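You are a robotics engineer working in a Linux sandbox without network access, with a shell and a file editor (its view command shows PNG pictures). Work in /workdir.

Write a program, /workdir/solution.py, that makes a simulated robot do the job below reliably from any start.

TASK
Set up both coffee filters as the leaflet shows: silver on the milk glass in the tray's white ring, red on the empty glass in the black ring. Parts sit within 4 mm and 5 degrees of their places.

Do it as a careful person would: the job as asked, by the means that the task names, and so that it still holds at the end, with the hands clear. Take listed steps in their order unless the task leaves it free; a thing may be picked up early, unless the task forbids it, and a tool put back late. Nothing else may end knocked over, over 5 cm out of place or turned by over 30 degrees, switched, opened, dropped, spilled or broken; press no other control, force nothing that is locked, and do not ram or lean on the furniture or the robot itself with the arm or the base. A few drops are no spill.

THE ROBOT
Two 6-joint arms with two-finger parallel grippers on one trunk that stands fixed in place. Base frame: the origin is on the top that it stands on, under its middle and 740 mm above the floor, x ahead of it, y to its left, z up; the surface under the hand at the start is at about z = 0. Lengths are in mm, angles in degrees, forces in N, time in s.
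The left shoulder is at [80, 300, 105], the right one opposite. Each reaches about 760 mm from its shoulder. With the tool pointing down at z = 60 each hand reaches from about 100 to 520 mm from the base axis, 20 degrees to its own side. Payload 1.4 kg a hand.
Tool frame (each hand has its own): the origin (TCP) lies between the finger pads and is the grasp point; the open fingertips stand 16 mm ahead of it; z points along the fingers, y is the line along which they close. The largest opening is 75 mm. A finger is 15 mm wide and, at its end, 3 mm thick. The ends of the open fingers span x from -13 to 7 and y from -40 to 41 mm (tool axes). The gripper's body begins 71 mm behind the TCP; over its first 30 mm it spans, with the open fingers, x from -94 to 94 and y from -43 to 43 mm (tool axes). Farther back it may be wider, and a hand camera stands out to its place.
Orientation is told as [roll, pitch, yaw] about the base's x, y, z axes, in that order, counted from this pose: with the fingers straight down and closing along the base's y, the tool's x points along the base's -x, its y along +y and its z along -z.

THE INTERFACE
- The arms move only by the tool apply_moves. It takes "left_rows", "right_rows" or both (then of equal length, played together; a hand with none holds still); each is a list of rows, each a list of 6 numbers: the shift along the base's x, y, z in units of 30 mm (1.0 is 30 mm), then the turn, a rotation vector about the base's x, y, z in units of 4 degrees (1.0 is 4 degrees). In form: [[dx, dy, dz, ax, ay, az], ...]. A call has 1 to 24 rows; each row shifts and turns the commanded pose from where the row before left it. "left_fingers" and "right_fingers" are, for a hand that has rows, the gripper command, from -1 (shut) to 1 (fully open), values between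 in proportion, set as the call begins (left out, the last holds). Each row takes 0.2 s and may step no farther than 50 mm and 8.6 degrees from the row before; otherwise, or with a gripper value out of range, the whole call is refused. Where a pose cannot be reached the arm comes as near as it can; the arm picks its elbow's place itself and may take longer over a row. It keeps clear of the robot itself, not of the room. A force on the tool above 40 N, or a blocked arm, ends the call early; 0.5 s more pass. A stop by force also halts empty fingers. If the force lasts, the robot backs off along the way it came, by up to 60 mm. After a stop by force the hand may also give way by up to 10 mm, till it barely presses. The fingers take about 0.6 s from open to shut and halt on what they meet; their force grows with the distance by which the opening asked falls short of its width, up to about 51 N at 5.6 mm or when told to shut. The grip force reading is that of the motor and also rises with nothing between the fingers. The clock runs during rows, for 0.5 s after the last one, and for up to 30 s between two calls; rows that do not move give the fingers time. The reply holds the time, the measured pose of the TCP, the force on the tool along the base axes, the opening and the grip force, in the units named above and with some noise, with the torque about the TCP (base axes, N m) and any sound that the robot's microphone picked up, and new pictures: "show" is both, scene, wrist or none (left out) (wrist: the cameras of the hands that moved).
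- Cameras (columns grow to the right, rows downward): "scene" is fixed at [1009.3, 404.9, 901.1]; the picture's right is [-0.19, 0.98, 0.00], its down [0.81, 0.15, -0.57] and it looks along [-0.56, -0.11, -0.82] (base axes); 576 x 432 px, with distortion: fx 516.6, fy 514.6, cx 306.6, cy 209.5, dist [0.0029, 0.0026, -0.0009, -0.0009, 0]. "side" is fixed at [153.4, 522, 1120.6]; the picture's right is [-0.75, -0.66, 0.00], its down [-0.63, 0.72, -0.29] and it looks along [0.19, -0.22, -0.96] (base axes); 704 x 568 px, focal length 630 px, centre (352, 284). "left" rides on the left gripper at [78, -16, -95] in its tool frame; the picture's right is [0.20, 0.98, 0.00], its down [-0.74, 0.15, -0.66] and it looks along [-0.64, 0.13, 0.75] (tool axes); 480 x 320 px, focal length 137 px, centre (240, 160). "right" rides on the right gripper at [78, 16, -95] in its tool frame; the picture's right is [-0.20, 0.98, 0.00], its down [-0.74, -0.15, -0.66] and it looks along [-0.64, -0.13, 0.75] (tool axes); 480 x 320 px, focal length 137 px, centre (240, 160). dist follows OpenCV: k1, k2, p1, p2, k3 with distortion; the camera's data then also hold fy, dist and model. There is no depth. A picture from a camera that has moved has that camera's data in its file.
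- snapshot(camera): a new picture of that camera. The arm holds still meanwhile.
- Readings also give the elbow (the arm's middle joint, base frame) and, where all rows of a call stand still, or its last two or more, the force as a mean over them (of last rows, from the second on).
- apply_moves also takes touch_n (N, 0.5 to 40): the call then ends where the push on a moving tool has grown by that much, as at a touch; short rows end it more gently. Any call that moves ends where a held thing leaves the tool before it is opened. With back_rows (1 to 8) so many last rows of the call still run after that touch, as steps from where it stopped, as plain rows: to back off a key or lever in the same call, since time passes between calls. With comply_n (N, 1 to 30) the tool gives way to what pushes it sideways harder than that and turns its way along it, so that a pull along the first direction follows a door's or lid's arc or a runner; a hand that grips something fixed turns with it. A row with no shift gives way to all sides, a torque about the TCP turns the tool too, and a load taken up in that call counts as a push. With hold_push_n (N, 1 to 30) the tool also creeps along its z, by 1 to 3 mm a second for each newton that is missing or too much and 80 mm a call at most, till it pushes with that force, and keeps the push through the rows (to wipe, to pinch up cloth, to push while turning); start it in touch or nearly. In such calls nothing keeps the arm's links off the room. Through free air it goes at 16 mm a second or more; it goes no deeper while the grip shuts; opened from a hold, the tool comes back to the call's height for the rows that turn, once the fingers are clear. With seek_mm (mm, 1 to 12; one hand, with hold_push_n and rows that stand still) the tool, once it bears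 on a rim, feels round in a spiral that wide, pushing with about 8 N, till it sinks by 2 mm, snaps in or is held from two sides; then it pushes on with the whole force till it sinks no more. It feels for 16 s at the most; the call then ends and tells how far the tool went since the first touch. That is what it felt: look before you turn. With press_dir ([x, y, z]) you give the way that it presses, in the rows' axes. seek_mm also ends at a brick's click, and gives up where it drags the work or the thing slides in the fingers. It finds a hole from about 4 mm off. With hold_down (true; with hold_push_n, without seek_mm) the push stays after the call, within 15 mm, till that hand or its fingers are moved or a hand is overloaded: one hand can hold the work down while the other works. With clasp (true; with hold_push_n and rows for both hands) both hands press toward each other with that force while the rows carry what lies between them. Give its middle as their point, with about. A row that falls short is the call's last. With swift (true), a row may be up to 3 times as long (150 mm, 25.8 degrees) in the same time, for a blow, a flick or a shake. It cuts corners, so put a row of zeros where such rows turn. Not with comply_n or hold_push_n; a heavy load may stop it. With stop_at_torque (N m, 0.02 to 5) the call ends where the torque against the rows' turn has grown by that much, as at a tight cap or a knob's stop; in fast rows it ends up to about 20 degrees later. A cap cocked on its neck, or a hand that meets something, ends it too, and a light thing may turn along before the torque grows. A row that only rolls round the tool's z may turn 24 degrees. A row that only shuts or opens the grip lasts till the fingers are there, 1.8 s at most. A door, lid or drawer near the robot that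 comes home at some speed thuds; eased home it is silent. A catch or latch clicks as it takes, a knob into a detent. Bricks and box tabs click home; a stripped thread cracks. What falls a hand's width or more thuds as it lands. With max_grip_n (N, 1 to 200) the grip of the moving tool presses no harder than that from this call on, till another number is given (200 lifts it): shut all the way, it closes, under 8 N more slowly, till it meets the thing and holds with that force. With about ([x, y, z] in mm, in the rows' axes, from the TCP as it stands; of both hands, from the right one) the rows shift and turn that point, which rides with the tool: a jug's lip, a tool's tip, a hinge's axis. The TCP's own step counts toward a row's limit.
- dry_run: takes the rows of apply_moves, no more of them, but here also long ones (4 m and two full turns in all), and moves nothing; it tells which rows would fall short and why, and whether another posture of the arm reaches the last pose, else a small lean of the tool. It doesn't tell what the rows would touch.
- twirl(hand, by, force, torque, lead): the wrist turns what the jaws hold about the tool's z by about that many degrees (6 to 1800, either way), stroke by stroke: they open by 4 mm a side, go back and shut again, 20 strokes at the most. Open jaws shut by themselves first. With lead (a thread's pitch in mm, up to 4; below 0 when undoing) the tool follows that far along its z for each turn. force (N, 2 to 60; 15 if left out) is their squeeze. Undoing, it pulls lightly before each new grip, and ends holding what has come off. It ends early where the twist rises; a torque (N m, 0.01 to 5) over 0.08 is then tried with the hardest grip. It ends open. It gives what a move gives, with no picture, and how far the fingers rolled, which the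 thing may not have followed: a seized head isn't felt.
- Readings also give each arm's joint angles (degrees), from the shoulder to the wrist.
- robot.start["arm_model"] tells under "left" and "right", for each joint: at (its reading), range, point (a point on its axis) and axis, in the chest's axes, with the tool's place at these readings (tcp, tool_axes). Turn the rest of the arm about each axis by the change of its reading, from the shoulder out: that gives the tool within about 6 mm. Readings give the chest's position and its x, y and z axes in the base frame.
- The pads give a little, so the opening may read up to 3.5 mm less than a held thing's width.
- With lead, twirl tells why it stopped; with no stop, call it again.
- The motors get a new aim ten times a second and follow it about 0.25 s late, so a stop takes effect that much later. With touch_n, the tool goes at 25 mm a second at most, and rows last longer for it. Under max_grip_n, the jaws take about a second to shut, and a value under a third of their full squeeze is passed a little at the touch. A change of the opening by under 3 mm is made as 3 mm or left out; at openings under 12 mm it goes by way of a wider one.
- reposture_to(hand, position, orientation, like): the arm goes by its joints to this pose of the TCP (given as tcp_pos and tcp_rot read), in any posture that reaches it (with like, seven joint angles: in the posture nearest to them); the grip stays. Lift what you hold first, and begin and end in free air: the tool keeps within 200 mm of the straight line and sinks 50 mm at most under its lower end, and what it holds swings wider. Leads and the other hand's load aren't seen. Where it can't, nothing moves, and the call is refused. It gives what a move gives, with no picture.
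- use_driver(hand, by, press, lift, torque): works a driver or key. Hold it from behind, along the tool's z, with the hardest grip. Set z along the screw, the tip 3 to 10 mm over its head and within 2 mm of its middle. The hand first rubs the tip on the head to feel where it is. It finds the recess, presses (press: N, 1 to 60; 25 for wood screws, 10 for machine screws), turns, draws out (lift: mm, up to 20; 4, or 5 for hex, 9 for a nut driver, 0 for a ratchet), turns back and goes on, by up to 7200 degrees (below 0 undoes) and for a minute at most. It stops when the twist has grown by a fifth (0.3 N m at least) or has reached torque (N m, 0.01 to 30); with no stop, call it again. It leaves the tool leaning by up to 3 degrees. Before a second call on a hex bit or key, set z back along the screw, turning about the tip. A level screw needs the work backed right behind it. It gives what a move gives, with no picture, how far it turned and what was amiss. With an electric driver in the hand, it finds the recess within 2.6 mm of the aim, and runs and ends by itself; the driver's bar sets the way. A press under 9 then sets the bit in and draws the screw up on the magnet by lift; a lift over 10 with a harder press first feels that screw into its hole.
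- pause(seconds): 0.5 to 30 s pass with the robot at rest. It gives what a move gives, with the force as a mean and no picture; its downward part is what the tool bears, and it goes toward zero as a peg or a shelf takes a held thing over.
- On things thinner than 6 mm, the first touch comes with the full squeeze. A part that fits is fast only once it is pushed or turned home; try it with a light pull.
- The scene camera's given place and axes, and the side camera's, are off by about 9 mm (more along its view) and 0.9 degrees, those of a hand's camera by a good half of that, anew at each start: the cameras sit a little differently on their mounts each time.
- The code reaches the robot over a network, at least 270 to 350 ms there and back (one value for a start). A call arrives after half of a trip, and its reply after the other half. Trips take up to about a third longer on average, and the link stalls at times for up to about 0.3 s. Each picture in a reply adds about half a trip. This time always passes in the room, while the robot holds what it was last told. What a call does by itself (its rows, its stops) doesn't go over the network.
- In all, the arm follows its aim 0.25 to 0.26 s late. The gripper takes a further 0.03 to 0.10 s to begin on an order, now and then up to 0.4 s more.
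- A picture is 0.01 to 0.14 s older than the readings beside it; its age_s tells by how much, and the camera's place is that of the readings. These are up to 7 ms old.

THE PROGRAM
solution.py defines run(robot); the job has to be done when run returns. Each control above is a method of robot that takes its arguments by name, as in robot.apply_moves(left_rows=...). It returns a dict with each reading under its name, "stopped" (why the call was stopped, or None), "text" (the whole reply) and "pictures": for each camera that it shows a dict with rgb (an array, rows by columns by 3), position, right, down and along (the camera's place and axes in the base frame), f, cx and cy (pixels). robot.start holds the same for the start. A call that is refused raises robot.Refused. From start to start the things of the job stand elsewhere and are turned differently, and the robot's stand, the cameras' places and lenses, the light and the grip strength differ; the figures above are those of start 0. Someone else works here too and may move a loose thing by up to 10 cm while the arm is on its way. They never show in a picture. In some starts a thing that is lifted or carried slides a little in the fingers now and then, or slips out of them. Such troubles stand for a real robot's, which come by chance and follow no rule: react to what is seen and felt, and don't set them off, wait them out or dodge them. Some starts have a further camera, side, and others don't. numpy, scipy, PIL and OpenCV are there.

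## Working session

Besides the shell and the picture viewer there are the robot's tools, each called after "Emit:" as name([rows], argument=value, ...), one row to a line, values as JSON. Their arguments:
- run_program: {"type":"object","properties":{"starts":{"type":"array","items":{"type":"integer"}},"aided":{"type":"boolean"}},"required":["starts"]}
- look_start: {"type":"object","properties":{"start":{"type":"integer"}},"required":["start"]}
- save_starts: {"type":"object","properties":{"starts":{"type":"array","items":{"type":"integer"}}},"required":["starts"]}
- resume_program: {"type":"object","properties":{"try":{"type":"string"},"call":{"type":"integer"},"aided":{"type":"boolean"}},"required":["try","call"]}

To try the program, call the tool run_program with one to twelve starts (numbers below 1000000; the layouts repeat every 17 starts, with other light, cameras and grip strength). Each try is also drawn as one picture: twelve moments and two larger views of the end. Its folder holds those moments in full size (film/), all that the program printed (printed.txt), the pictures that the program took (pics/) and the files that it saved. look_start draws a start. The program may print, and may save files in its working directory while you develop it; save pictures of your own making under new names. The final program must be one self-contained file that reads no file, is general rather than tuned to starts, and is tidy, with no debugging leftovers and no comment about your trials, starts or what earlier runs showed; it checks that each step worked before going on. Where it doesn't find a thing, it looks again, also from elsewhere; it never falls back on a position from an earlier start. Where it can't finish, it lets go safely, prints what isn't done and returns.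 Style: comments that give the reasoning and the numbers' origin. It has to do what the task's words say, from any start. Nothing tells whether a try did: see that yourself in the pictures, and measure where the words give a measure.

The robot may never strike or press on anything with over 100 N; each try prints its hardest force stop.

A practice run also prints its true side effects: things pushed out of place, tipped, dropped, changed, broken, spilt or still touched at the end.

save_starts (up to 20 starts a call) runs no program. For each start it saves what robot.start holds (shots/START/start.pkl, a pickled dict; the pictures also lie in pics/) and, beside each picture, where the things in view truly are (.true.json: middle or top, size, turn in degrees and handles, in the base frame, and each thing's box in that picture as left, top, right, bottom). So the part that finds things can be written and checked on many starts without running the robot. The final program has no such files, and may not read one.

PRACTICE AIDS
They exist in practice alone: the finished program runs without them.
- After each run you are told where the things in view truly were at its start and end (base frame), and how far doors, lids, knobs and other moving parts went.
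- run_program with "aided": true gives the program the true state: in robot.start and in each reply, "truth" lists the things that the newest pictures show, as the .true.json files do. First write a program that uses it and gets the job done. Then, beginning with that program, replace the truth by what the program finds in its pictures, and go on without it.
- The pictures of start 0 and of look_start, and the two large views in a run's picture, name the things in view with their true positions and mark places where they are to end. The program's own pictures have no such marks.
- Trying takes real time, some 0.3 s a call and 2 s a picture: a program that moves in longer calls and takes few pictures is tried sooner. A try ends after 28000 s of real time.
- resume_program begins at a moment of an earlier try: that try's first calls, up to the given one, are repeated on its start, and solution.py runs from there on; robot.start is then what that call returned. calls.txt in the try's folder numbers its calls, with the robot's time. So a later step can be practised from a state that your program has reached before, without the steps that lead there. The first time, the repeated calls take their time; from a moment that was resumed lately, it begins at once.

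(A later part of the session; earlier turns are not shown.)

```bash
cd /workdir && cat src/g_job.py
```

```text
# ---------------------------------------------------------------------------------------
# The job.
# ---------------------------------------------------------------------------------------
# Poses to look from: tilt, distance from the foot, height, outward azimuth, swing of the hand.
# The first ones are tucked in and turned inward, since the wall may be close by on the outside.
TUCKED_VIEWS = [(0, 190, 150, -20, 0), (0, 215, 150, -25, 50), (0, 215, 150, -45, -50), (0, 205, 150, -72, 0),
                (25, 235, 230, -70, 0), (25, 235, 230, -25, 0)]
WIDE_VIEWS = [(25, 290, 232, -55, 12), (30, 480, 200, -40, 0), (30, 480, 200, -10, 0), (30, 480, 200, 15, 0),
              (30, 480, 200, 42, 0), (25, 290, 232, 26, 12), (25, 290, 232, -6, -12), (0, 205, 150, 10, 0),
              (0, 230, 150, 35, -50), (0, 205, 150, 70, 0), (25, 290, 232, 58, 0)]
EMPTY = 3.0          # shut fingers that read less hold nothing: the thinnest stem is 6 mm thick


def view_pose(arm, tilt, radius, height, azimuth, swing):
    position = foot(arm.side) + turn(2, arm.side * azimuth) @ [radius, 0, height]
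    return inverse(arm.side, position, attitude(arm.side * (azimuth + swing), tilt))


def upright(arm):
    """The tool's axes, turned just enough to stand what it holds upright."""
    axes = arm.tool(arm.q)[1]
    return Rotation.align_vectors([UP], [axes @ arm.held.axis])[0].as_matrix() @ axes


def centred(view, point, leeway):
    """The point, moved level until it lies within the leeway of the plane midway between the pads."""
    closing = view.axes[:, 1]
    off = (point - view.tcp) @ closing
    return point - closing * [1, 1, 0] * (off - np.clip(off, -leeway, leeway))


class Job:
    def __init__(self, robot):
        self.hands, self.room = Hands(robot), Room()
        self.arms, self.marks, self.planner = self.hands.arms, self.room.marks, Planner(self.hands.arms, self.room)
        self.chance = np.random.default_rng(0)
        self.retired = []            # marks of places that things have left; they still calibrate
        self.attempt = None          # the arm that is down at a part or a seat, and its readings there
        self.done = set()            # parts that have been found to sit well
        self.unfound = set()         # things that a whole search has not turned up
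        self.resettings = Counter()  # how often each part has been found to sit badly
        for arm in self.arms:
            self.room.parking[arm] = view_pose(arm, *TUCKED_VIEWS[-1])

    # ----- getting about -----

    def clear_way(self, arm):
        for other in self.arms:
            if other is not arm and np.abs(other.q - self.room.parking[other]).max() > 3:
                self.park(other)

    def follow_route(self, arm, goal, look=False):
        for _ in range(3):           # each try draws other poses to pass through
            route = self.room.route(arm, goal, self.chance)
            if route is not None:
                break
        else:
            raise Setback(f'the {arm.name} arm has no clear way')
        log('   route', arm.name, len(route))  # DEV
        for q in route[:-1]:
            self.hands.glide(arm, q)
        return self.hands.glide(arm, goal, look)

    def travel(self, arm, goal, look=False):
        self.clear_way(arm)
        return self.follow_route(arm, goal, look)

    def park(self, arm):
        self.hands.play(arm, [arm.aim], SHUT)
        self.follow_route(arm, self.room.parking[arm])

    # ----- looking -----

    def set_mark(self, name, mark):
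        if name in self.marks:
            self.retired.append(self.marks.pop(name))
        if mark:
            self.marks[name] = mark
        else:
            self.done.discard(name)

    def renew(self, mark):
        """Sets earlier sightings aside, for a thing that may have been nudged."""
        self.set_mark(mark.name, Mark(mark.name, mark.place, mark.level, mark.seat, mark.sunk, mark.axis))

    def hidden(self, mark):
        """Whether a thing is too far under or inside another one to be measured."""
        return any(mark.name == (other.name if other.name.endswith('tamper') else other.seat)
                   for other in self.marks.values() if other.seat)

    def observe(self, *views):
        """Measures every thing that shows, and refits the map and the arms' errors."""
        for view in views:
            view.place(view.arm.held).develop(view.arm.table)
            for name, mark in list(self.marks.items()):
                fit = None if self.hidden(mark) else measure(view, mark)
                if fit:
                    mark.add(fit)
                elif not mark.seat and name in PARTS and norm(mark.place - view.eye) < 380:
                    self.follow(view, mark)
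        adjust(self.arms, [*self.marks.values(), *self.retired], (5, 2.5))
        for view in views:
            view.place(view.arm.held)
        return views[0]

    def follow(self, view, mark):
        """A part that does not show at its mark may have been moved, by 100 mm at most, and
        show plainly nearby."""
        others = [other for other in self.marks.values() if other is not mark]
        for place, score, share in view.guesses(mark.name, 1):
            plain, nearby = score > 0.68 and share > 0.75, 8 < norm(place - mark.place) < 140
            if plain and nearby and has_room(mark.name, place, others):
                log('MOVED', mark.name, mark.place, place, score, share)  # DEV
                self.set_mark(mark.name, Mark(mark.name, place, 0))
                self.marks[mark.name].add(view.fit(mark.name, place))

    def look_from(self, arm, poses):
        """Views from those of the poses that are safe to go to."""
        views = []
        for q in poses:
            if in_range(q) and self.room.clearance(arm, q, arm.width)[0] > 20:
                with suppress(Setback):              # the other poses will do
                    views.append(self.travel(arm, q, True).develop(arm.table))
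        return views

    def survey(self):
        """Finds the leaflet and the wall from tucked poses, then everything else."""
        views = []
        for arm in self.arms:
            self.hands.play(arm, [arm.aim], SHUT)
            self.hands.glide(arm, view_pose(arm, 0, 190, 150, -arm.q[0], 0))
            self.hands.glide(arm, view_pose(arm, *TUCKED_VIEWS[0]))
        for arm in self.arms:
            tucked = [self.hands.glide(arm, view_pose(arm, *pose), True) for pose in TUCKED_VIEWS]
            arm.table = np.median([view.table_tint() for view in tucked], axis=0)
            views += [view.develop(arm.table) for view in tucked]
        self.find_room(views)
        for arm in self.arms:
            # An idle arm waits above the height of a finished filter, as far out as the wall allows.
            for azimuth in range(-15, 61, 5):
                q = view_pose(arm, 40, 250, 290, azimuth, 0)
                if self.room.clearance(arm, q, SHUT)[0] < 30:
                    break
                self.room.parking[arm] = q
            self.hands.glide(arm, self.room.parking[arm])
        for arm in self.arms:
            views += self.look_from(arm, [view_pose(arm, *pose) for pose in WIDE_VIEWS])
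        if not self.find_room(views) or not self.take_stock(views, list(SHAPES)):
            raise Setback('the leaflet or the parts do not show')
        log('survey', len(views), self.room.leaflet, self.room.wall, {n: round(m.score, 2) for n, m in self.marks.items()})  # DEV
        self.planner.bare = {name: bare_spots(views, shape.radius + 25) for name, shape in PARTS.items()}

    def find_room(self, views):
        """Places the leaflet and the wall, and tells whether the leaflet showed plainly."""
        first_calibration(self.arms, views)
        leaflet, merit = find_leaflet([view.place() for view in views])
        log('LEAFLET', merit)  # DEV
        sheet = leaflet_points((-215, 215), (0, 300)) @ turn(2, leaflet[2]).T + leaflet * [1, 1, 0]
        for view in views:           # it hides a stretch of the table's edge
            view.cover(sheet)
        self.room.leaflet, self.room.wall = leaflet, find_wall(views, leaflet)
        for view in views:
            view.place()
        return merit > 0.6           # of 2: one for the paper and one for its edges

    def take_stock(self, views, names):
        """Gives new marks to those of the named things that the views show."""
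        found = identify(views, names, [mark for name, mark in self.marks.items() if name not in names])
        for name, mark in found.items():
            self.set_mark(name, mark)
        for tolerances in ((5, 2.5, 2.5), (2.5, 2.5)):
            for mark in found.values():
                mark.sightings = []
                for fit in filter(None, (measure(view, mark) for view in views)):
                    mark.add(fit)
            adjust(self.arms, [*self.marks.values(), *self.retired], tolerances)
            for view in views:
                view.place()
        return found

    def look_at(self, arm, points):
        """Views of these points from where the arm is and from three more sides."""
        self.clear_way(arm)
        view = self.hands.rest(arm, look=True).develop(arm.table)
        return [view] + self.look_from(arm, self.planner.vantages(arm, points, 3, view, self.chance))

    def look_round(self, arm, mark):
        return self.look_at(arm, mark.middle + circle(mark.shape.radius + 8, 0, np.arange(0, 360, 45)))

    def nearest_arm(self, place):
        return min(self.arms, key=lambda arm: norm(place - foot(arm.side)))

    def search(self, name):
        """Looks for a thing that has no mark: round its last place first, then all over the table."""
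        names = list(RINGS) if name in RINGS else [name]
        last = [mark.place * [1, 1, 0] for mark in self.retired if mark.name == name][-1:]
        for centre in last + list(self.chance.permutation(box_corners((200, 500), (-550, -200, 200, 550), [0]))):
            arm = self.nearest_arm(centre)
            self.hands.rest(arm, SHUT)
            views = self.look_at(arm, centre + box_corners(*[np.arange(-100, 101, 50)] * 2, [20]))
            self.observe(*views)
            found = self.take_stock(views, names)
            log('SEARCH', name, centre, len(views), {n: (m.place, m.score) for n, m in found.items()})  # DEV
            if name in found:
                return
            if name.endswith('glass'):               # the only part tall enough to topple if it slips out
                spots = centre + box_corners(*[np.arange(-210, 211, 3)] * 2, [0])
                pickle.dump((name, centre, views, self), open(f'views_{int(self.hands.time)}.pkl', 'wb')) if (pickle := __import__('pickle')) else 0  # DEV
                self.set_mark(name, find_lying(views, name, spots[self.room.distance(spots) > 15]))
                if name in self.marks:
                    return
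        self.unfound.add(name)
        if name in PARTS and name != self.next_part():
            return
        if name in PARTS and seat_of(name) in self.marks:
            self.set_mark(name, self.seated(name))   # it is nowhere else, so its seat is looked at next
        raise Setback(f'the {name} does not show anywhere on the table')

    def lose(self, mark):
        """A thing in a seat is then looked at from several sides; any other is searched for."""
        if mark.seat and mark.checked:
            self.renew(mark)
        else:
            self.set_mark(mark.name, None)
        raise Setback(f'the {mark.name} is not where it was')

    def remeasure(self, mark, views):
        """Measures a thing afresh in views from several sides, and returns its new mark."""
        self.renew(mark)
        self.observe(*views)
        mark = self.marks[mark.name]
        mark.checked = bool(mark.sightings)
        return mark

    def make_sure(self, mark):
        """Looks round a thing that is about to be taken or to take another, if its mark is in doubt."""
        mark = self.remeasure(mark, self.look_round(self.nearest_arm(mark.place), mark))
        log('SURE', mark.name, mark.place, len(mark.sightings))  # DEV
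        if not mark.checked:
            self.lose(mark)

    def locate(self, view, mark, reach=3.0):
        """Where a thing lies by this close view, in which the arm's errors cancel; None if not
        there.  The hand hides much of it, and bare table scores under 0.2."""
        fit = measure(view, mark, 0 if mark.seat else reach, share=0.35, least=0.3)
        SHOTS.append(('locate', view, mark.name, fit.place if fit else mark.place, fit.axis if fit else mark.axis, view.open.copy()))  # DEV
        if not fit:
            log('  locate', mark.name, mark.place, None)  # DEV
            return None
        # A thing on the table may have been nudged, which shows plainly across the line of sight.
        # One in a seat is known to about 0.6 mm, so a fit farther off has caught the wrong edges.
        off, sight = fit.middle - mark.middle, unit(mark.middle - view.eye)
        across = norm(np.cross(off, sight))
        spread = 0.6 if mark.seat else 0.7 + across / 2
        spreads = np.array([spread, spread, 0.4 + spread * (abs(sight[2]) < 0.3)])
        stray = mark.seat and (across > 1.6 or norm(off) > 3)
        log('  locate', mark.name, mark.place, off, fit.quality, fit.share, '->', fused([] if stray else [fit], mark.middle, spreads) - mark.middle)  # DEV
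        return fused([] if stray else [fit], mark.middle, spreads) - mark.shape.middle * mark.axis

    def track(self, view):
        """Follows the held part, which may slide down or swivel between the pads.  Returns by how
        many mm it has changed its pose."""
        arm, held = view.arm, view.arm.held
        part, height = kind_of(held.name), SHAPES[held.name].middle
        if arm.width < EMPTY:
            raise Setback(f'the {held.name} has slipped out')
        if held.askew or not view.develop(arm.table).moved_since(held.view, held):
            return 0
        axis, bias, pads = view.axes @ held.axis, view.axes @ held.bias, view.tcp + view.axes @ held.pads
        middle, closing = view.tcp + view.axes @ held.place + height * axis, view.axes[:, 1]
        shifts = box_corners((-3, 0, 3), (-1, 0, 1), np.arange(-24, 9)) @ np.array([np.cross(closing, UP), closing, UP])
        leans = np.outer(np.arange(-9, 10, 3), closing)
        fit = view.place().best_pose(held.name, middle + bias, axis, 0, shifts, leans, pads)
        SHOTS.append(('track', view, held.name, fit.place, fit.axis, view.open.copy()))  # DEV
        swivel, before = Rotation.align_vectors([fit.axis], [axis])[0], middle
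        # Less than this is the noise of the fit, which is greater for the small parts.
        if fit.quality > 0.4 and swivel.magnitude() > np.radians(1.5 if part.width > 20 else 4):
            axis, middle = fit.axis, pads + swivel.apply(middle - pads)
        slide = norm(np.cross(fit.middle - bias - middle, unit(middle - view.eye)))
        if fit.quality > 0.4 and slide > 0.4:
< truncated lines 283-299 >
...t(arm.q, point) - target)[2]
            if -3.5 < short < 1.5:                           # a little low is harmless, as the arm is soft
                break
        log('  lowered', arm.point(arm.q, point) - target)  # DEV
        return short

    def rise(self, arm, height):
        self.hands.glide(arm, arm.raised(arm.q, np.zeros(3), height), free=False)

    def take(self, pick):
        """Looks from above, comes down to 7 mm over the grip, looks again, and grips and lifts."""
        arm, mark, pads = pick.arm, pick.mark, pick.held.pads
        name, part, axis = mark.name, kind_of(mark.name), mark.axis
        self.travel(arm, pick.hover)
        known = dict(self.marks)
        view = self.observe(self.hands.rest(arm, part.opening, True))
        if self.marks != known:
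            return                                   # something has been moved: plan anew
        place = self.locate(view, mark, 8)
        if place is None:
            self.lose(mark)
        self.attempt = arm, pick.at
        q = arm.joints_for(place - pick.axes @ pick.held.place, pick.axes)
        self.hands.glide(arm, arm.raised(q if in_range(q) else pick.at, pads, 7))
        place = self.locate(self.observe(self.hands.rest(arm, look=True)), mark)
        if place is None or self.marks.get(name) is not mark:
            raise Setback(f'the {name} does not show between the fingers')
        grip = place + part.height * axis
        self.lower(arm, pads, grip, 1.0)
        self.hands.line_up(arm, pads, grip, 1.0, shoulder=False)
        log('  trimmed', arm.point(arm.q, pads) - grip)  # DEV
        view = self.hands.rest(arm, 0, True).develop(arm.table)
        log('  shut', arm.width)  # DEV
        # The pads give by up to 3.5 mm, and a rolled hand holds a knob aslant.
        if not part.width - 5 < arm.width < part.width + 4 + pick.roll / 5:
            self.hands.rest(arm, min(part.opening, arm.width + 24))
            self.renew(mark)
            raise Setback(f'the fingers missed the {name}')
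        # The part has not been lifted yet, so its height is known, and the pads have centred it.
        # With these the picture tells how it lies in the hand.
        place = centred(view, grip, 0) - part.height * axis
        fit = view.fit(name, view.best_near(name, place, 4 if pick.roll else 0.5, 0, axis)[0], axis, 0)
        middle = fused([fit] * bool(fit.quality > 0.45), place + mark.shape.middle * axis, (1.0, 1.0, 0.3))
        middle = middle if pick.roll else centred(view, middle, 0.4)
        SHOTS.append(('shut', view, name, fit.place, fit.axis, view.open.copy()))  # DEV
        # bias is what the fit errs by in this view; a part that is askew or not sure goes to the table.
        arm.held = SimpleNamespace(name=name, place=(middle - mark.shape.middle * axis - view.tcp) @ view.axes,
                                   axis=axis @ view.axes, bias=(fit.middle - middle) @ view.axes, view=view,
                                   pads=pads, home=mark, askew=pick.roll > 0, sure=not mark.lying)
        log('  held', arm.held.place - pick.held.place, 'bias', arm.held.bias, fit.quality, fit.share)  # DEV
        self.set_mark(name, None)
        self.rise(arm, 12 + (mark.sunk or 0))
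        self.track(self.hands.glide(arm, pick.hover, True))

    def let_go(self, arm, hover):
        """Opens just enough, and rises straight out from round the part."""
        part = kind_of(arm.held.name)
        arm.held = None
        self.hands.rest(arm, min(part.opening, part.width + 12))
        self.rise(arm, 15)
        self.hands.glide(arm, hover)

    def set_on_table(self, arm, server):
        """Sets the held part down for the server to take, and looks where it has come to stand."""
        held = arm.held
        put, spot = self.planner.stage(arm, upright(arm), server)
        log('STAGE', held.name, spot, put.gap, put.at)  # DEV
        view, known = self.travel(arm, put.hover, True), dict(self.marks)
        change = self.track(view)
        self.observe(view)
        if change > 5 or self.marks != known:
            return                                   # something has changed: plan anew
        q = arm.joints_for(spot - put.axes @ held.place, put.axes)
        self.track(self.hands.glide(arm, arm.raised(q if in_range(q) else put.at, held.place, 12), True))
        lowest = min(skin(held), key=lambda point: arm.point(arm.q, point)[2])
        self.lower(arm, lowest, arm.point(arm.q, lowest) * [1, 1, 0] - 0.5 * UP, 5)
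        view = self.hands.rest(arm, look=True)  # DEV
        SHOTS.append(('table', view, held.name, arm.point(arm.q, held.place), view.axes @ held.axis, view.open.copy()))  # DEV
        self.set_mark(held.name, Mark(held.name, arm.point(arm.q, held.place) * [1, 1, 0], 0))
        self.let_go(arm, put.hover)
        self.observe(*self.look_round(arm, self.marks[held.name]))

    def seated(self, name):
        """The mark of a part that is thought to sit in its seat.  From above, a tamper shows
        down to 20 mm over its disc."""
        part, base = kind_of(name), self.marks[seat_of(name)]
        level = base.level + part.level
        return Mark(name, base.place * [1, 1, 0] + level * UP, level, base.name, min(part.depth, 20))

    def set_in_seat(self, arm, put, base, ring):
        """Measures the seat, lines the held part up 11 mm over the rim, and lowers it in."""
        held, part = arm.held, kind_of(arm.held.name)
        view = self.travel(arm, put.hover, True)
        if self.track(view) > 2:
            return                                   # it lies differently in the hand now: plan anew
        place = self.locate(self.observe(view), base, 8)
        if place is None:
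            held.sure = False
            self.lose(base)
        # Aim a little toward the ring's axis, so that the errors do not add up along the stack.
        inward = (ring.place - base.place) * [1, 1, 0]
        seat = place + (part.level + part.short) * UP + unit(inward) * min(norm(inward), part.play)
        self.attempt, entry = (arm, put.at), seat + part.depth * UP
        q = arm.joints_for(seat - put.axes @ held.place, put.axes)
        q = arm.steered(q if in_range(q) else put.at, held.place, entry)
        self.hands.glide(arm, arm.raised(q, held.place, 11))
        self.hands.line_up(arm, held.place, entry, 0.5)
        view = self.hands.rest(arm, look=True)
        SHOTS.append(('entry', view, base.name, place, UP, view.open.copy()))  # DEV
        if self.track(view) > 6:
            raise Setback(f'the {held.name} has shifted in the hand')
        # The shoulder swings the part on an arc, so the wrist lines it up anew every 7.5 mm.  A part
        # that stays more than half a plug's length (3.5 mm) too high has met the rim.
        for height in np.linspace(-0.5, part.depth - 4, int(part.depth / 7.5) + 1)[::-1]:
            short = self.lower(arm, held.place, seat + height * UP, 0.5)
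            if short > 3.5 or arm.width < EMPTY:
                held.sure = False
                self.renew(base)
                view = self.hands.rest(arm, look=True)  # DEV
                SHOTS.append(('blocked', view, base.name, place, UP, view.open.copy()))  # DEV
                raise Setback(f'the {held.name} has not gone into the {base.name}')
        view = self.hands.rest(arm, look=True)  # DEV
        SHOTS.append(('down', view, base.name, place, UP, view.open.copy()))  # DEV
        self.set_mark(held.name, self.seated(held.name))
        self.let_go(arm, put.hover)

    def inspect(self, mark, base, ring):
        """Checks in views from several sides that a part sits in its seat, within the 4 mm and 5
        degrees asked for.  A part that rests on a rim leans by 7 degrees or more."""
        views = self.look_round(self.nearest_arm(mark.place), mark)
        leans, fits = box_corners(*[np.arange(-12, 13, 4)] * 2, [0]), []
        for view in views:
            across = unit(np.cross(mark.middle - view.eye, UP))
            shifts = box_corners(np.arange(-8, 9), [0], np.arange(-8, 14)) @ np.array([across, across, UP])
            fit = view.best_pose(mark.name, mark.middle, UP, mark.sunk, shifts, leans, mark.middle)
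            SHOTS.append(('inspect', view, mark.name, fit.place, fit.axis, view.open.copy()))  # DEV
            log('  inspect', fit.middle - mark.middle, np.degrees(fit.axis[:2]), fit.quality, fit.share, norm(fit.middle - view.eye))  # DEV
            if fit.quality > 0.45 and fit.share > 0.5 and norm(fit.middle - view.eye) < 260:
                fits.append(fit)
        if not fits:
            self.set_mark(mark.name, None)
            raise Setback(f'the {mark.name} does not show in the {base.name}')
        place = fused(fits, mark.middle, (5, 5, 3)) - mark.shape.middle * UP
        lean = np.degrees(norm(np.median([fit.axis[:2] for fit in fits], axis=0)))
        # Of the tamper only the knob shows, which tells its height roughly and no lean; but once
        # it is inside the chamber its flat disc can only come to lie flat.
        tamper, high = mark.name.endswith('tamper'), place[2] - mark.level
        sits = high < 7 if tamper else high < 4 and lean < 4.5
        log('PLACED', mark.name, 'base', (place - base.place)[:2], 'high', place[2] - mark.level, 'lean', lean, len(fits), sits)  # DEV
        if sits:
            mark.place = fused(fits, mark.middle, (5, 5, 0.5)) - mark.shape.middle * UP
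            self.remeasure(base if tamper else mark, views)
            mark = self.marks[mark.name]
        else:
            mark.place, mark.level, mark.sightings = place, place[2], []
        # The tamper and the lid are centred by the chamber, so they cannot be set any better.  The
        # others may be 2.5 mm off, which leaves 1.5 for the measuring; after a resetting a little more.
        off = norm((mark.place - ring.place)[:2]) * (kind_of(mark.name).width > 20)
        mark.amiss = not sits or off > 2.5 + 0.5 * self.resettings[mark.name]
        log('RING', (mark.place - ring.place)[:2], 'AMISS' if mark.amiss else '')  # DEV
        if mark.amiss:
            self.resettings[mark.name] += 1
        else:
            self.done.add(mark.name)

    # ----- the course of the job -----

    def next_part(self):
        return next((name for name in ORDER if name not in self.done), None)

    def work_on(self, name):
        """Does the one thing that the present state calls for to bring this part into its seat."""
        needed = name, seat_of(name), filter_of(name)['ring']
        mark, base, ring = map(self.marks.get, needed)
        seat = base.place + kind_of(name).level * UP if base else None
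        stack = ['tray'] + [key for key in filter_of(name).values() if key in self.marks and self.marks[key].seat]
        holder = next((arm for arm in self.arms if arm.held), None)
        # Things whose place is not known might be in the way, so each gets one search at once.
        missing = [key for key in SHAPES if key not in self.marks and (key in needed or key not in self.unfound)]
        if holder and not (base and ring and holder.held.sure):
            self.set_on_table(holder, None)
        elif holder:
            ready = holder.held.name == name and not holder.held.askew
            put = self.planner.seat(holder, upright(holder), holder.held, seat, stack) if ready else None
            if put:
                self.set_in_seat(holder, put, base, ring)
            else:
                self.set_on_table(holder, self.nearest_arm(seat))
        elif missing:
            self.search(missing[0])
        elif mark.seat and not mark.amiss:
            self.inspect(mark, base, ring)
        elif not base.checked and not mark.seat:
            self.make_sure(base)
        else:
            pick = self.planner.pick(mark, seat, stack)
            log('MOUNT', pick.mark.name, self.hands.time, pick.arm.name, 'tilt', pick.tilt, pick.roll, 'gap', pick.gap, pick.cost, pick.at)  # DEV
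            if pick.mark.sightings or pick.mark.seat:
                self.take(pick)
            else:
                self.make_sure(pick.mark)

    def carry_out(self):
        """Works until all parts are in place.  It gives up when the same setback comes for the
        fifth time, or when a part, which as a rule takes 3 to 7 passes, has taken 40."""
        passes, setbacks = Counter(), Counter()
        while (name := self.next_part()) and passes[name] < 40 and 5 not in setbacks.values():
            HOOK(self, name) if not passes[name] else 0  # DEV
            passes[name] += 1
            self.attempt = None
            try:
                if not self.marks:
                    self.survey()
                self.work_on(name)
            except Setback as setback:
                print(f'Setback: {setback}.')
                log('SETBACK', name, self.hands.time, setback)  # DEV
                setbacks[name, str(setback)] += 1
                self.recover()

    def recover(self):
        """Notes where a part has slipped out, and draws the hand back out of what it was doing."""
        for arm in self.arms:
            if arm.held:
                with suppress(Setback):
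                    self.hands.rest(arm, 0)          # fingers that have lost their load need time to meet
            if arm.held and arm.width < EMPTY:
                name, place, arm.held = arm.held.name, arm.point(arm.q, arm.held.place), None
                log('SLIPPED', name, place)  # DEV
                self.retired.append(Mark(name, place, 0))
                # Right above its seat it has most likely dropped in; else it will be searched for.
                if seat_of(name) in self.marks and norm((place - self.marks[seat_of(name)].place)[:2]) < 12:
                    self.set_mark(name, self.seated(name))
        if self.attempt:
            self.planner.failures.append(self.attempt)
            with suppress(Setback):
                self.rise(self.attempt[0], 40)

    def stand_down(self):
        """Puts back whatever is still in a hand, and parks both arms."""
        self.attempt = None
        for arm in sorted(self.arms, key=lambda arm: not arm.held):
            for _ in range(6):
                try:
                    if not arm.held:
                        self.park(arm)
                        break
                    self.set_on_table(arm, None)
                except Setback as setback:
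                    print(f'Setback: {setback}.')
                    self.recover()


def run(robot):
    job = Job(robot)
    job = HOOK(job, 'start')  # DEV
    try:
        job.carry_out()
        if not job.next_part():
            # The first lid is looked at once more: if it is still in place, so is all that bears it.
            job.done.remove(FILTERS[0]['lid'])
            job.carry_out()
    finally:
        job.stand_down()
    undone = [name for name in ORDER if name not in job.done]
    print(f'Not in place: {", ".join(undone)}.' if undone else 'Both filters are set up.')
```

```bash
cd /workdir && sed -n 278,305p src/g_job.py; cat src/f_plan.py
```

```text
        # Less than this is the noise of the fit, which is greater for the small parts.
        if fit.quality > 0.4 and swivel.magnitude() > np.radians(1.5 if part.width > 20 else 4):
            axis, middle = fit.axis, pads + swivel.apply(middle - pads)
        slide = norm(np.cross(fit.middle - bias - middle, unit(middle - view.eye)))
        if fit.quality > 0.4 and slide > 0.4:
            middle = fused([fit], middle + bias, np.array([0.25, 0.25, 2]) * slide) - bias
        change = norm(middle - before) + 25 * norm(axis - view.axes @ held.axis)
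        log('  track', held.name, 'w', arm.width, (fit.middle - bias - before) @ view.lens.T, 'lean', swivel.as_rotvec(degrees=True) @ view.axes, fit.quality, fit.share, '->', middle - before if change > 0.01 else 0)  # DEV
        held.place, held.axis = (middle - height * axis - view.tcp) @ view.axes, axis @ view.axes
        held.view = view.place(held)
        return change

    # ----- taking and setting down -----

    def lower(self, arm, point, target, within):
        """The last few millimetres, by the shoulder alone: its error is only in height.  Returns
        how far above the target the point has stayed."""
        short = 0
        for _ in range(2):
            urge = 0.15 * np.sign(short) * np.eye(6)[1]      # the shoulder does not stir for very small steps
            self.hands.glide(arm, self.hands.line_up(arm, point, target, within) + urge, free=False)
            short = (arm.point(arm.q, point) - target)[2]
            if -3.5 < short < 1.5:                           # a little low is harmless, as the arm is soft
                break
        log('  lowered', arm.point(arm.q, point) - target)  # DEV
        return short

    def rise(self, arm, height):


# ---------------------------------------------------------------------------------------
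# Planning the grips.  The hand comes from above with the fingers closing level; as the parts
# are round, it may take a part from one side and set it down from another.
# ---------------------------------------------------------------------------------------
@dataclass
class Kind:
    pads: tuple          # the point between the pads, in tool axes, that comes to lie ...
    height: float        # ... at this height of the part,
    width: float         # where it is this wide
    opening: float       # of the fingers as they come down round it
    seat: str            # what takes it,
    level: float         # how far above the seat's underside it rests,
    depth: float         # and how far below the seat's rim
    play: float = 0      # how far off the seat's middle it may well be aimed
    cant: float = 0      # its tilt as it goes in
    short: float = 0     # how far above its place its middle is when it is let go


# In the leaflet's order.  The tall parts sit well inside the fingers; a saucer's collar is only 9 mm
# high, so the very tips take it.  The tamper's disc has just 1.1 mm of play, but canted it is
# narrower and its low edge leads it in; let go with that edge 4 mm above the coffee, it drops flat.
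KINDS = {'glass': Kind((-4, 0, -7), 70, 56, 75, 'ring', 0, 10),
         'saucer': Kind((2, 0, 14), 14.2, 59, 75, 'glass', 75, 7, play=0.4),
         'chamber': Kind((-4, 0, -6), 44, 50, 72, 'saucer', 8.7, 9.3, play=1.0),
         'tamper': Kind((1, 0, 10), 34, 12, 36, 'chamber', 16.4, 32, cant=26, short=14),
         'lid': Kind((1, 0, 10), 25, 14, 36, 'chamber', 45.7, 6.5, play=0.5)}
FILTERS = [{'ring': f'{ring} ring', 'glass': f'{filling} glass',
            **{part: f'{colour} {part}' for part in ('saucer', 'chamber', 'tamper', 'lid')}}
           for ring, filling, colour in (('white', 'milk', 'silver'), ('black', 'empty', 'red'))]
ORDER = [parts[role] for role in KINDS for parts in FILTERS]
SWINGS = np.arange(-110, 111, 10.0)      # headings of the hand, from straight away from its foot
FAR_OUT = 600                            # from a foot; farther out only a nearly level hand gets down
STEEP = 43                               # with more tilt the camera sees a seat too flat to aim by
# A toppled part is gripped so that the hand has one of these tilts once the part is upright.  Below
# 0 the camera rides on top, and the wrist's range ends at -65.
RIGHTING_TILTS = [*range(-65, -45, 5), *range(50, 91, 5)]


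def kind_of(name):
    return KINDS[name.split()[1]]


def filter_of(name):
    return next(parts for parts in FILTERS if name in parts.values())


def seat_of(name):
    return filter_of(name)[kind_of(name).seat]


def grips(arm, mark):
    """The tilts, rolls and points between the pads with which an arm might take a part.  One near
    the end of the reach is taken by the fingertips of a nearly level hand, rolled if need be to
    keep the camera off the table.  The lower finger of a rolled hand shoves a knob toward the pads'
    straight edge, so it starts farther from that."""
    part = kind_of(mark.name)
    if mark.lying:
        return [(tilt, 0, (0, 0, 0)) for tilt in RIGHTING_TILTS]
    ways = [(tilt, 0, part.pads) for tilt in range(5, 56, 5)]
    if norm(mark.place - foot(arm.side)) > FAR_OUT:
        ways += [(tilt, roll, (max(part.pads[0], 0) - roll / 9, 0, max(part.pads[2], 11)))
                 for tilt in np.arange(45, 78, 2.5) for roll in (range(0, 57, 4) if part.width < 20 else [0])]
    return ways


def gripped(name, axes, pads):
    """How an upright part lies in the hand that takes it with these tool axes."""
    axis, pads = axes.T @ UP, np.array(pads, float)
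    return SimpleNamespace(name=name, axis=axis, pads=pads, place=pads - kind_of(name).height * axis)


def headed(arm, place, axes, axis):
    """These tool axes, which would have a part upright, swung to each of the headings round its
    true axis.  With a part that lies, the middle heading is straight down."""
    frame = frame_about(axis)
    ahead = (place - foot(arm.side) if axis[2] > 0.5 else -UP) @ frame
    return frame @ turn(2, bearing(ahead) + SWINGS - bearing(-axes[:, 0] + axes[:, 2])) @ axes


def bare_spots(views, radius):
    """Places within the arms' reach where most pictures show bare table at this radius all round."""
    spots = box_corners(np.arange(100, 701, 25), np.arange(-750, 751, 25), [0])
    around = spots[:, None] + circle(radius, 0, np.arange(0, 360, 45))
    table, seen = np.zeros((2, *around.shape[:2]))
    for view in views:
        pixels = view.pixels(around)
        shown = sample(view.open, pixels) * (norm(around - view.eye) < 600)
        table, seen = table + shown * likeness(sample(view.tint, pixels), 'table'), seen + shown
    return spots[(table > 0.5 * np.maximum(seen, 1)).all(1)]


class Planner:
    def __init__(self, arms, room):
        self.arms, self.room = arms, room
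        self.bare = {}               # for each part, the places where the table has room for it
        self.failures = []           # arms and readings at which a grip or an entry has failed

    def best(self, arm, name, axes, held, place, depth, ignore, axis=UP):
        """The best heading at which the hand has the part at this place, or None.  A part comes
        straight down into a seat of that depth; on the table the hand comes in aslant."""
        axes = headed(arm, place, axes, axis)
        tcp = place - apply(axes, held.place)
        away = (depth + 25) * UP + 0 * tcp if depth else 55 * unit(UP - axes[..., 2])
        if depth and not name.endswith('glass'):     # from straight above, it would hide its seat
            away = away + 26 * unit((axes[..., 2] - axes[..., 0]) * [1, 1, 0])
        q = arm.joints_for(tcp + np.multiply.outer([0, 0.5, 1], away), axes)
        usable = np.flatnonzero(in_range(q).all(0))
        if not len(usable):
            return None
        q, part = q[:, usable], kind_of(name)
        opening = min(part.opening, part.width + 12) if depth else part.opening
        gaps = np.minimum(self.room.clearance(arm, q, opening, None, ignore)[0].min(0),
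                          self.room.clearance(arm, q[1:], part.width, held, ignore)[0].min(0))
        # The arms are true to about 3 mm, so a gap must be wider than that, and the wider the better.
        costs = np.where(gaps > 3, 40 / np.maximum(gaps, 3), np.inf) + (SWINGS[usable] / 50) ** 2
        # A nearly straight arm lands up to 20 mm off; a folded one, or a bent wrist, steers poorly.
        elbow, wrist = q[0, :, 2], np.abs(q[0, :, 4] - 90)
        costs += (np.maximum([(48 - elbow) / 4, (elbow - 135) / 12, (wrist - 40) / 12], 0) ** 2).sum(0)
        for failed_arm, failed in self.failures:           # a second try comes from another side
            costs += 4 * (failed_arm is arm) * (np.abs(q[0] - failed).max(1) < 12)
        i = np.argmin(costs)
        if np.isfinite(costs[i]):
            return SimpleNamespace(arm=arm, axes=axes[usable[i]], at=q[0, i], hover=q[2, i], cost=costs[i], gap=gaps[i])
        return None

    def picks(self, mark, ignore=()):
        """The ways to take a part, best first.  A tilt of 10 degrees is best: it shows the part
        well and lets the hand reach a seat."""
        found = []
        for arm in self.arms:
            for tilt, roll, pads in grips(arm, mark):
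                axes = attitude(0, tilt, roll * arm.side)
                held = gripped(mark.name, axes, pads)
                pick = self.best(arm, mark.name, axes, held, mark.place, 0, [mark.name, *ignore], mark.axis)
                if pick:
                    pick.mark, pick.held, pick.roll = mark, held, roll
                    pick.tilt = tilt  # DEV
                    pick.cost += abs(tilt - 10) / 8 + roll / 4 + (pads != kind_of(mark.name).pads)
                    found.append(pick)
        return sorted(found, key=lambda pick: pick.cost)

    def pick(self, mark, seat, stack):
        """What to take next, and how: the wanted part, if possible so that it can go straight on to
        its seat, unless another one has to be moved first."""
        loose = [other for other in self.room.marks.values() if other.name in PARTS and not other.seat]
        # An arm stretched far out lies too low to pass over the filters, so such parts are fetched
        # early.  So is one that has toppled, before it rolls away.
        for other in loose:
            if other.lying or min(norm(other.place - foot(arm.side)) for arm in self.arms) > FAR_OUT + 20:
                for pick in self.picks(other)[:1]:
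                    if other.lying or pick.gap > 8:
                        return pick
        picks = self.picks(mark, stack if mark.seat else ())
        for pick in picks:
            put = self.seat(pick.arm, pick.axes, pick.held, seat, stack)
            pick.cost += put.cost if put else 100        # it would have to be set down and taken anew
        if picks:
            return min(picks, key=lambda pick: pick.cost)
        for other in sorted(loose, key=lambda other: norm(other.place - mark.place))[:4]:
            if self.picks(mark, [other.name]):
                for pick in self.picks(other):
                    return pick
        raise Setback(f'no arm can take the {mark.name}')

    def seat(self, arm, axes, held, place, stack):
        """The best way to set a part, which is upright with these tool axes, in its seat, or None."""
        part = kind_of(held.name)
        axes = axes @ turn(1, -part.cant)
        if -axes[2, 2] < np.cos(np.radians(STEEP)):
            return None
        return self.best(arm, held.name, axes, held, place + part.short * UP, part.depth, stack)

    def stage(self, arm, axes, server):
        """Where to set down what the arm holds, so that the server can take it well: 330 mm
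        ahead of its foot, or up to 480 for a level hand, with room all round.  With no server
        the part goes back to where it was taken, or as near to there as it can."""
        spots, home = self.bare[arm.held.name], arm.held.home
        spots = spots[self.room.distance(spots) > home.shape.radius + 30]
        if server:
            out, ideal = spots - foot(server.side), np.interp(-axes[2, 2], (0.3, 0.85), (480, 330))
            rank = (np.abs(norm(out) - ideal) + 3 * np.maximum(np.abs(bearing(out) + 15 * server.side) - 45, 0)
                    - 1.5 * np.minimum(self.room.distance(spots), 110))
        else:
            spots = spots if home.seat else np.vstack([spots, home.place * [1, 1, 0]])
            rank = 3 * norm(spots - home.place)
        # If the camera would touch the table first, the part must land on its edge and rock upright.
        options = []
        for cant in (0, 5, 10, 15, 20):
            for i in np.argsort(rank):
                spot = spots[i] + home.shape.radius * np.radians(cant) * UP
                if options and rank[i] / 30 + cant > min(options)[0]:
                    break
                put = self.best(arm, arm.held.name, axes @ turn(1, cant), arm.held, spot, 0, ())
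                if put and self.room.distance(arm.camera(put.at)[0]) > 35:
                    options.append((rank[i] / 30 + cant + put.cost, len(options), put, spot))
        if options:
            return min(options)[2:]
        raise Setback(f'there is no room to set the {arm.held.name} down')

    def vantages(self, arm, points, count, view, chance):
        """Poses from which the camera sees most of the points, from different sides.  Nothing is
        gained by coming closer than 140 mm or looking down more steeply than 45 degrees.  The
        view tells which part of the picture the hand takes up."""
        centre, size = points.mean(0), 600
        tcp = centre + chance.uniform([-1, -1, 0], 1, (size, 3)) * [260, 260, 180] * chance.uniform(0.2, 1, (size, 1))
        tcp[:, 2] = np.maximum(tcp[:, 2] + 35, 120)
        heading = bearing(tcp - foot(arm.side)) + chance.uniform(-75, 75, size)
        q = arm.joints_for(tcp, attitude(heading, chance.uniform(0, 50, size)))
        q = q[in_range(q) & (q[:, 2] > 42)]
        q = q[self.room.clearance(arm, q, arm.width)[0] > 20] if len(q) else q
        if not len(q):
            return []
        eyes, lenses = arm.camera(q)
        rays = points - eyes[:, None]
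        seen = rays @ np.swapaxes(lenses, 1, 2)
        shown = sample(view.open, seen[..., :2] / np.maximum(seen[..., 2:], 1) * view.f + view.centre)
        steep = np.clip(-unit(rays)[..., 2], 0, 0.7)
        merits, poses = shown.mean(1) * (shown * steep / np.maximum(norm(rays), 140)).mean(1), []
        while len(poses) < count and merits.max() > 0:
            poses.append(q[np.argmax(merits)])
            sides = unit((centre - eyes) * [1, 1, 0])
            merits = merits * np.minimum(1 - sides @ sides[np.argmax(merits)], 0.6)
        return poses
```

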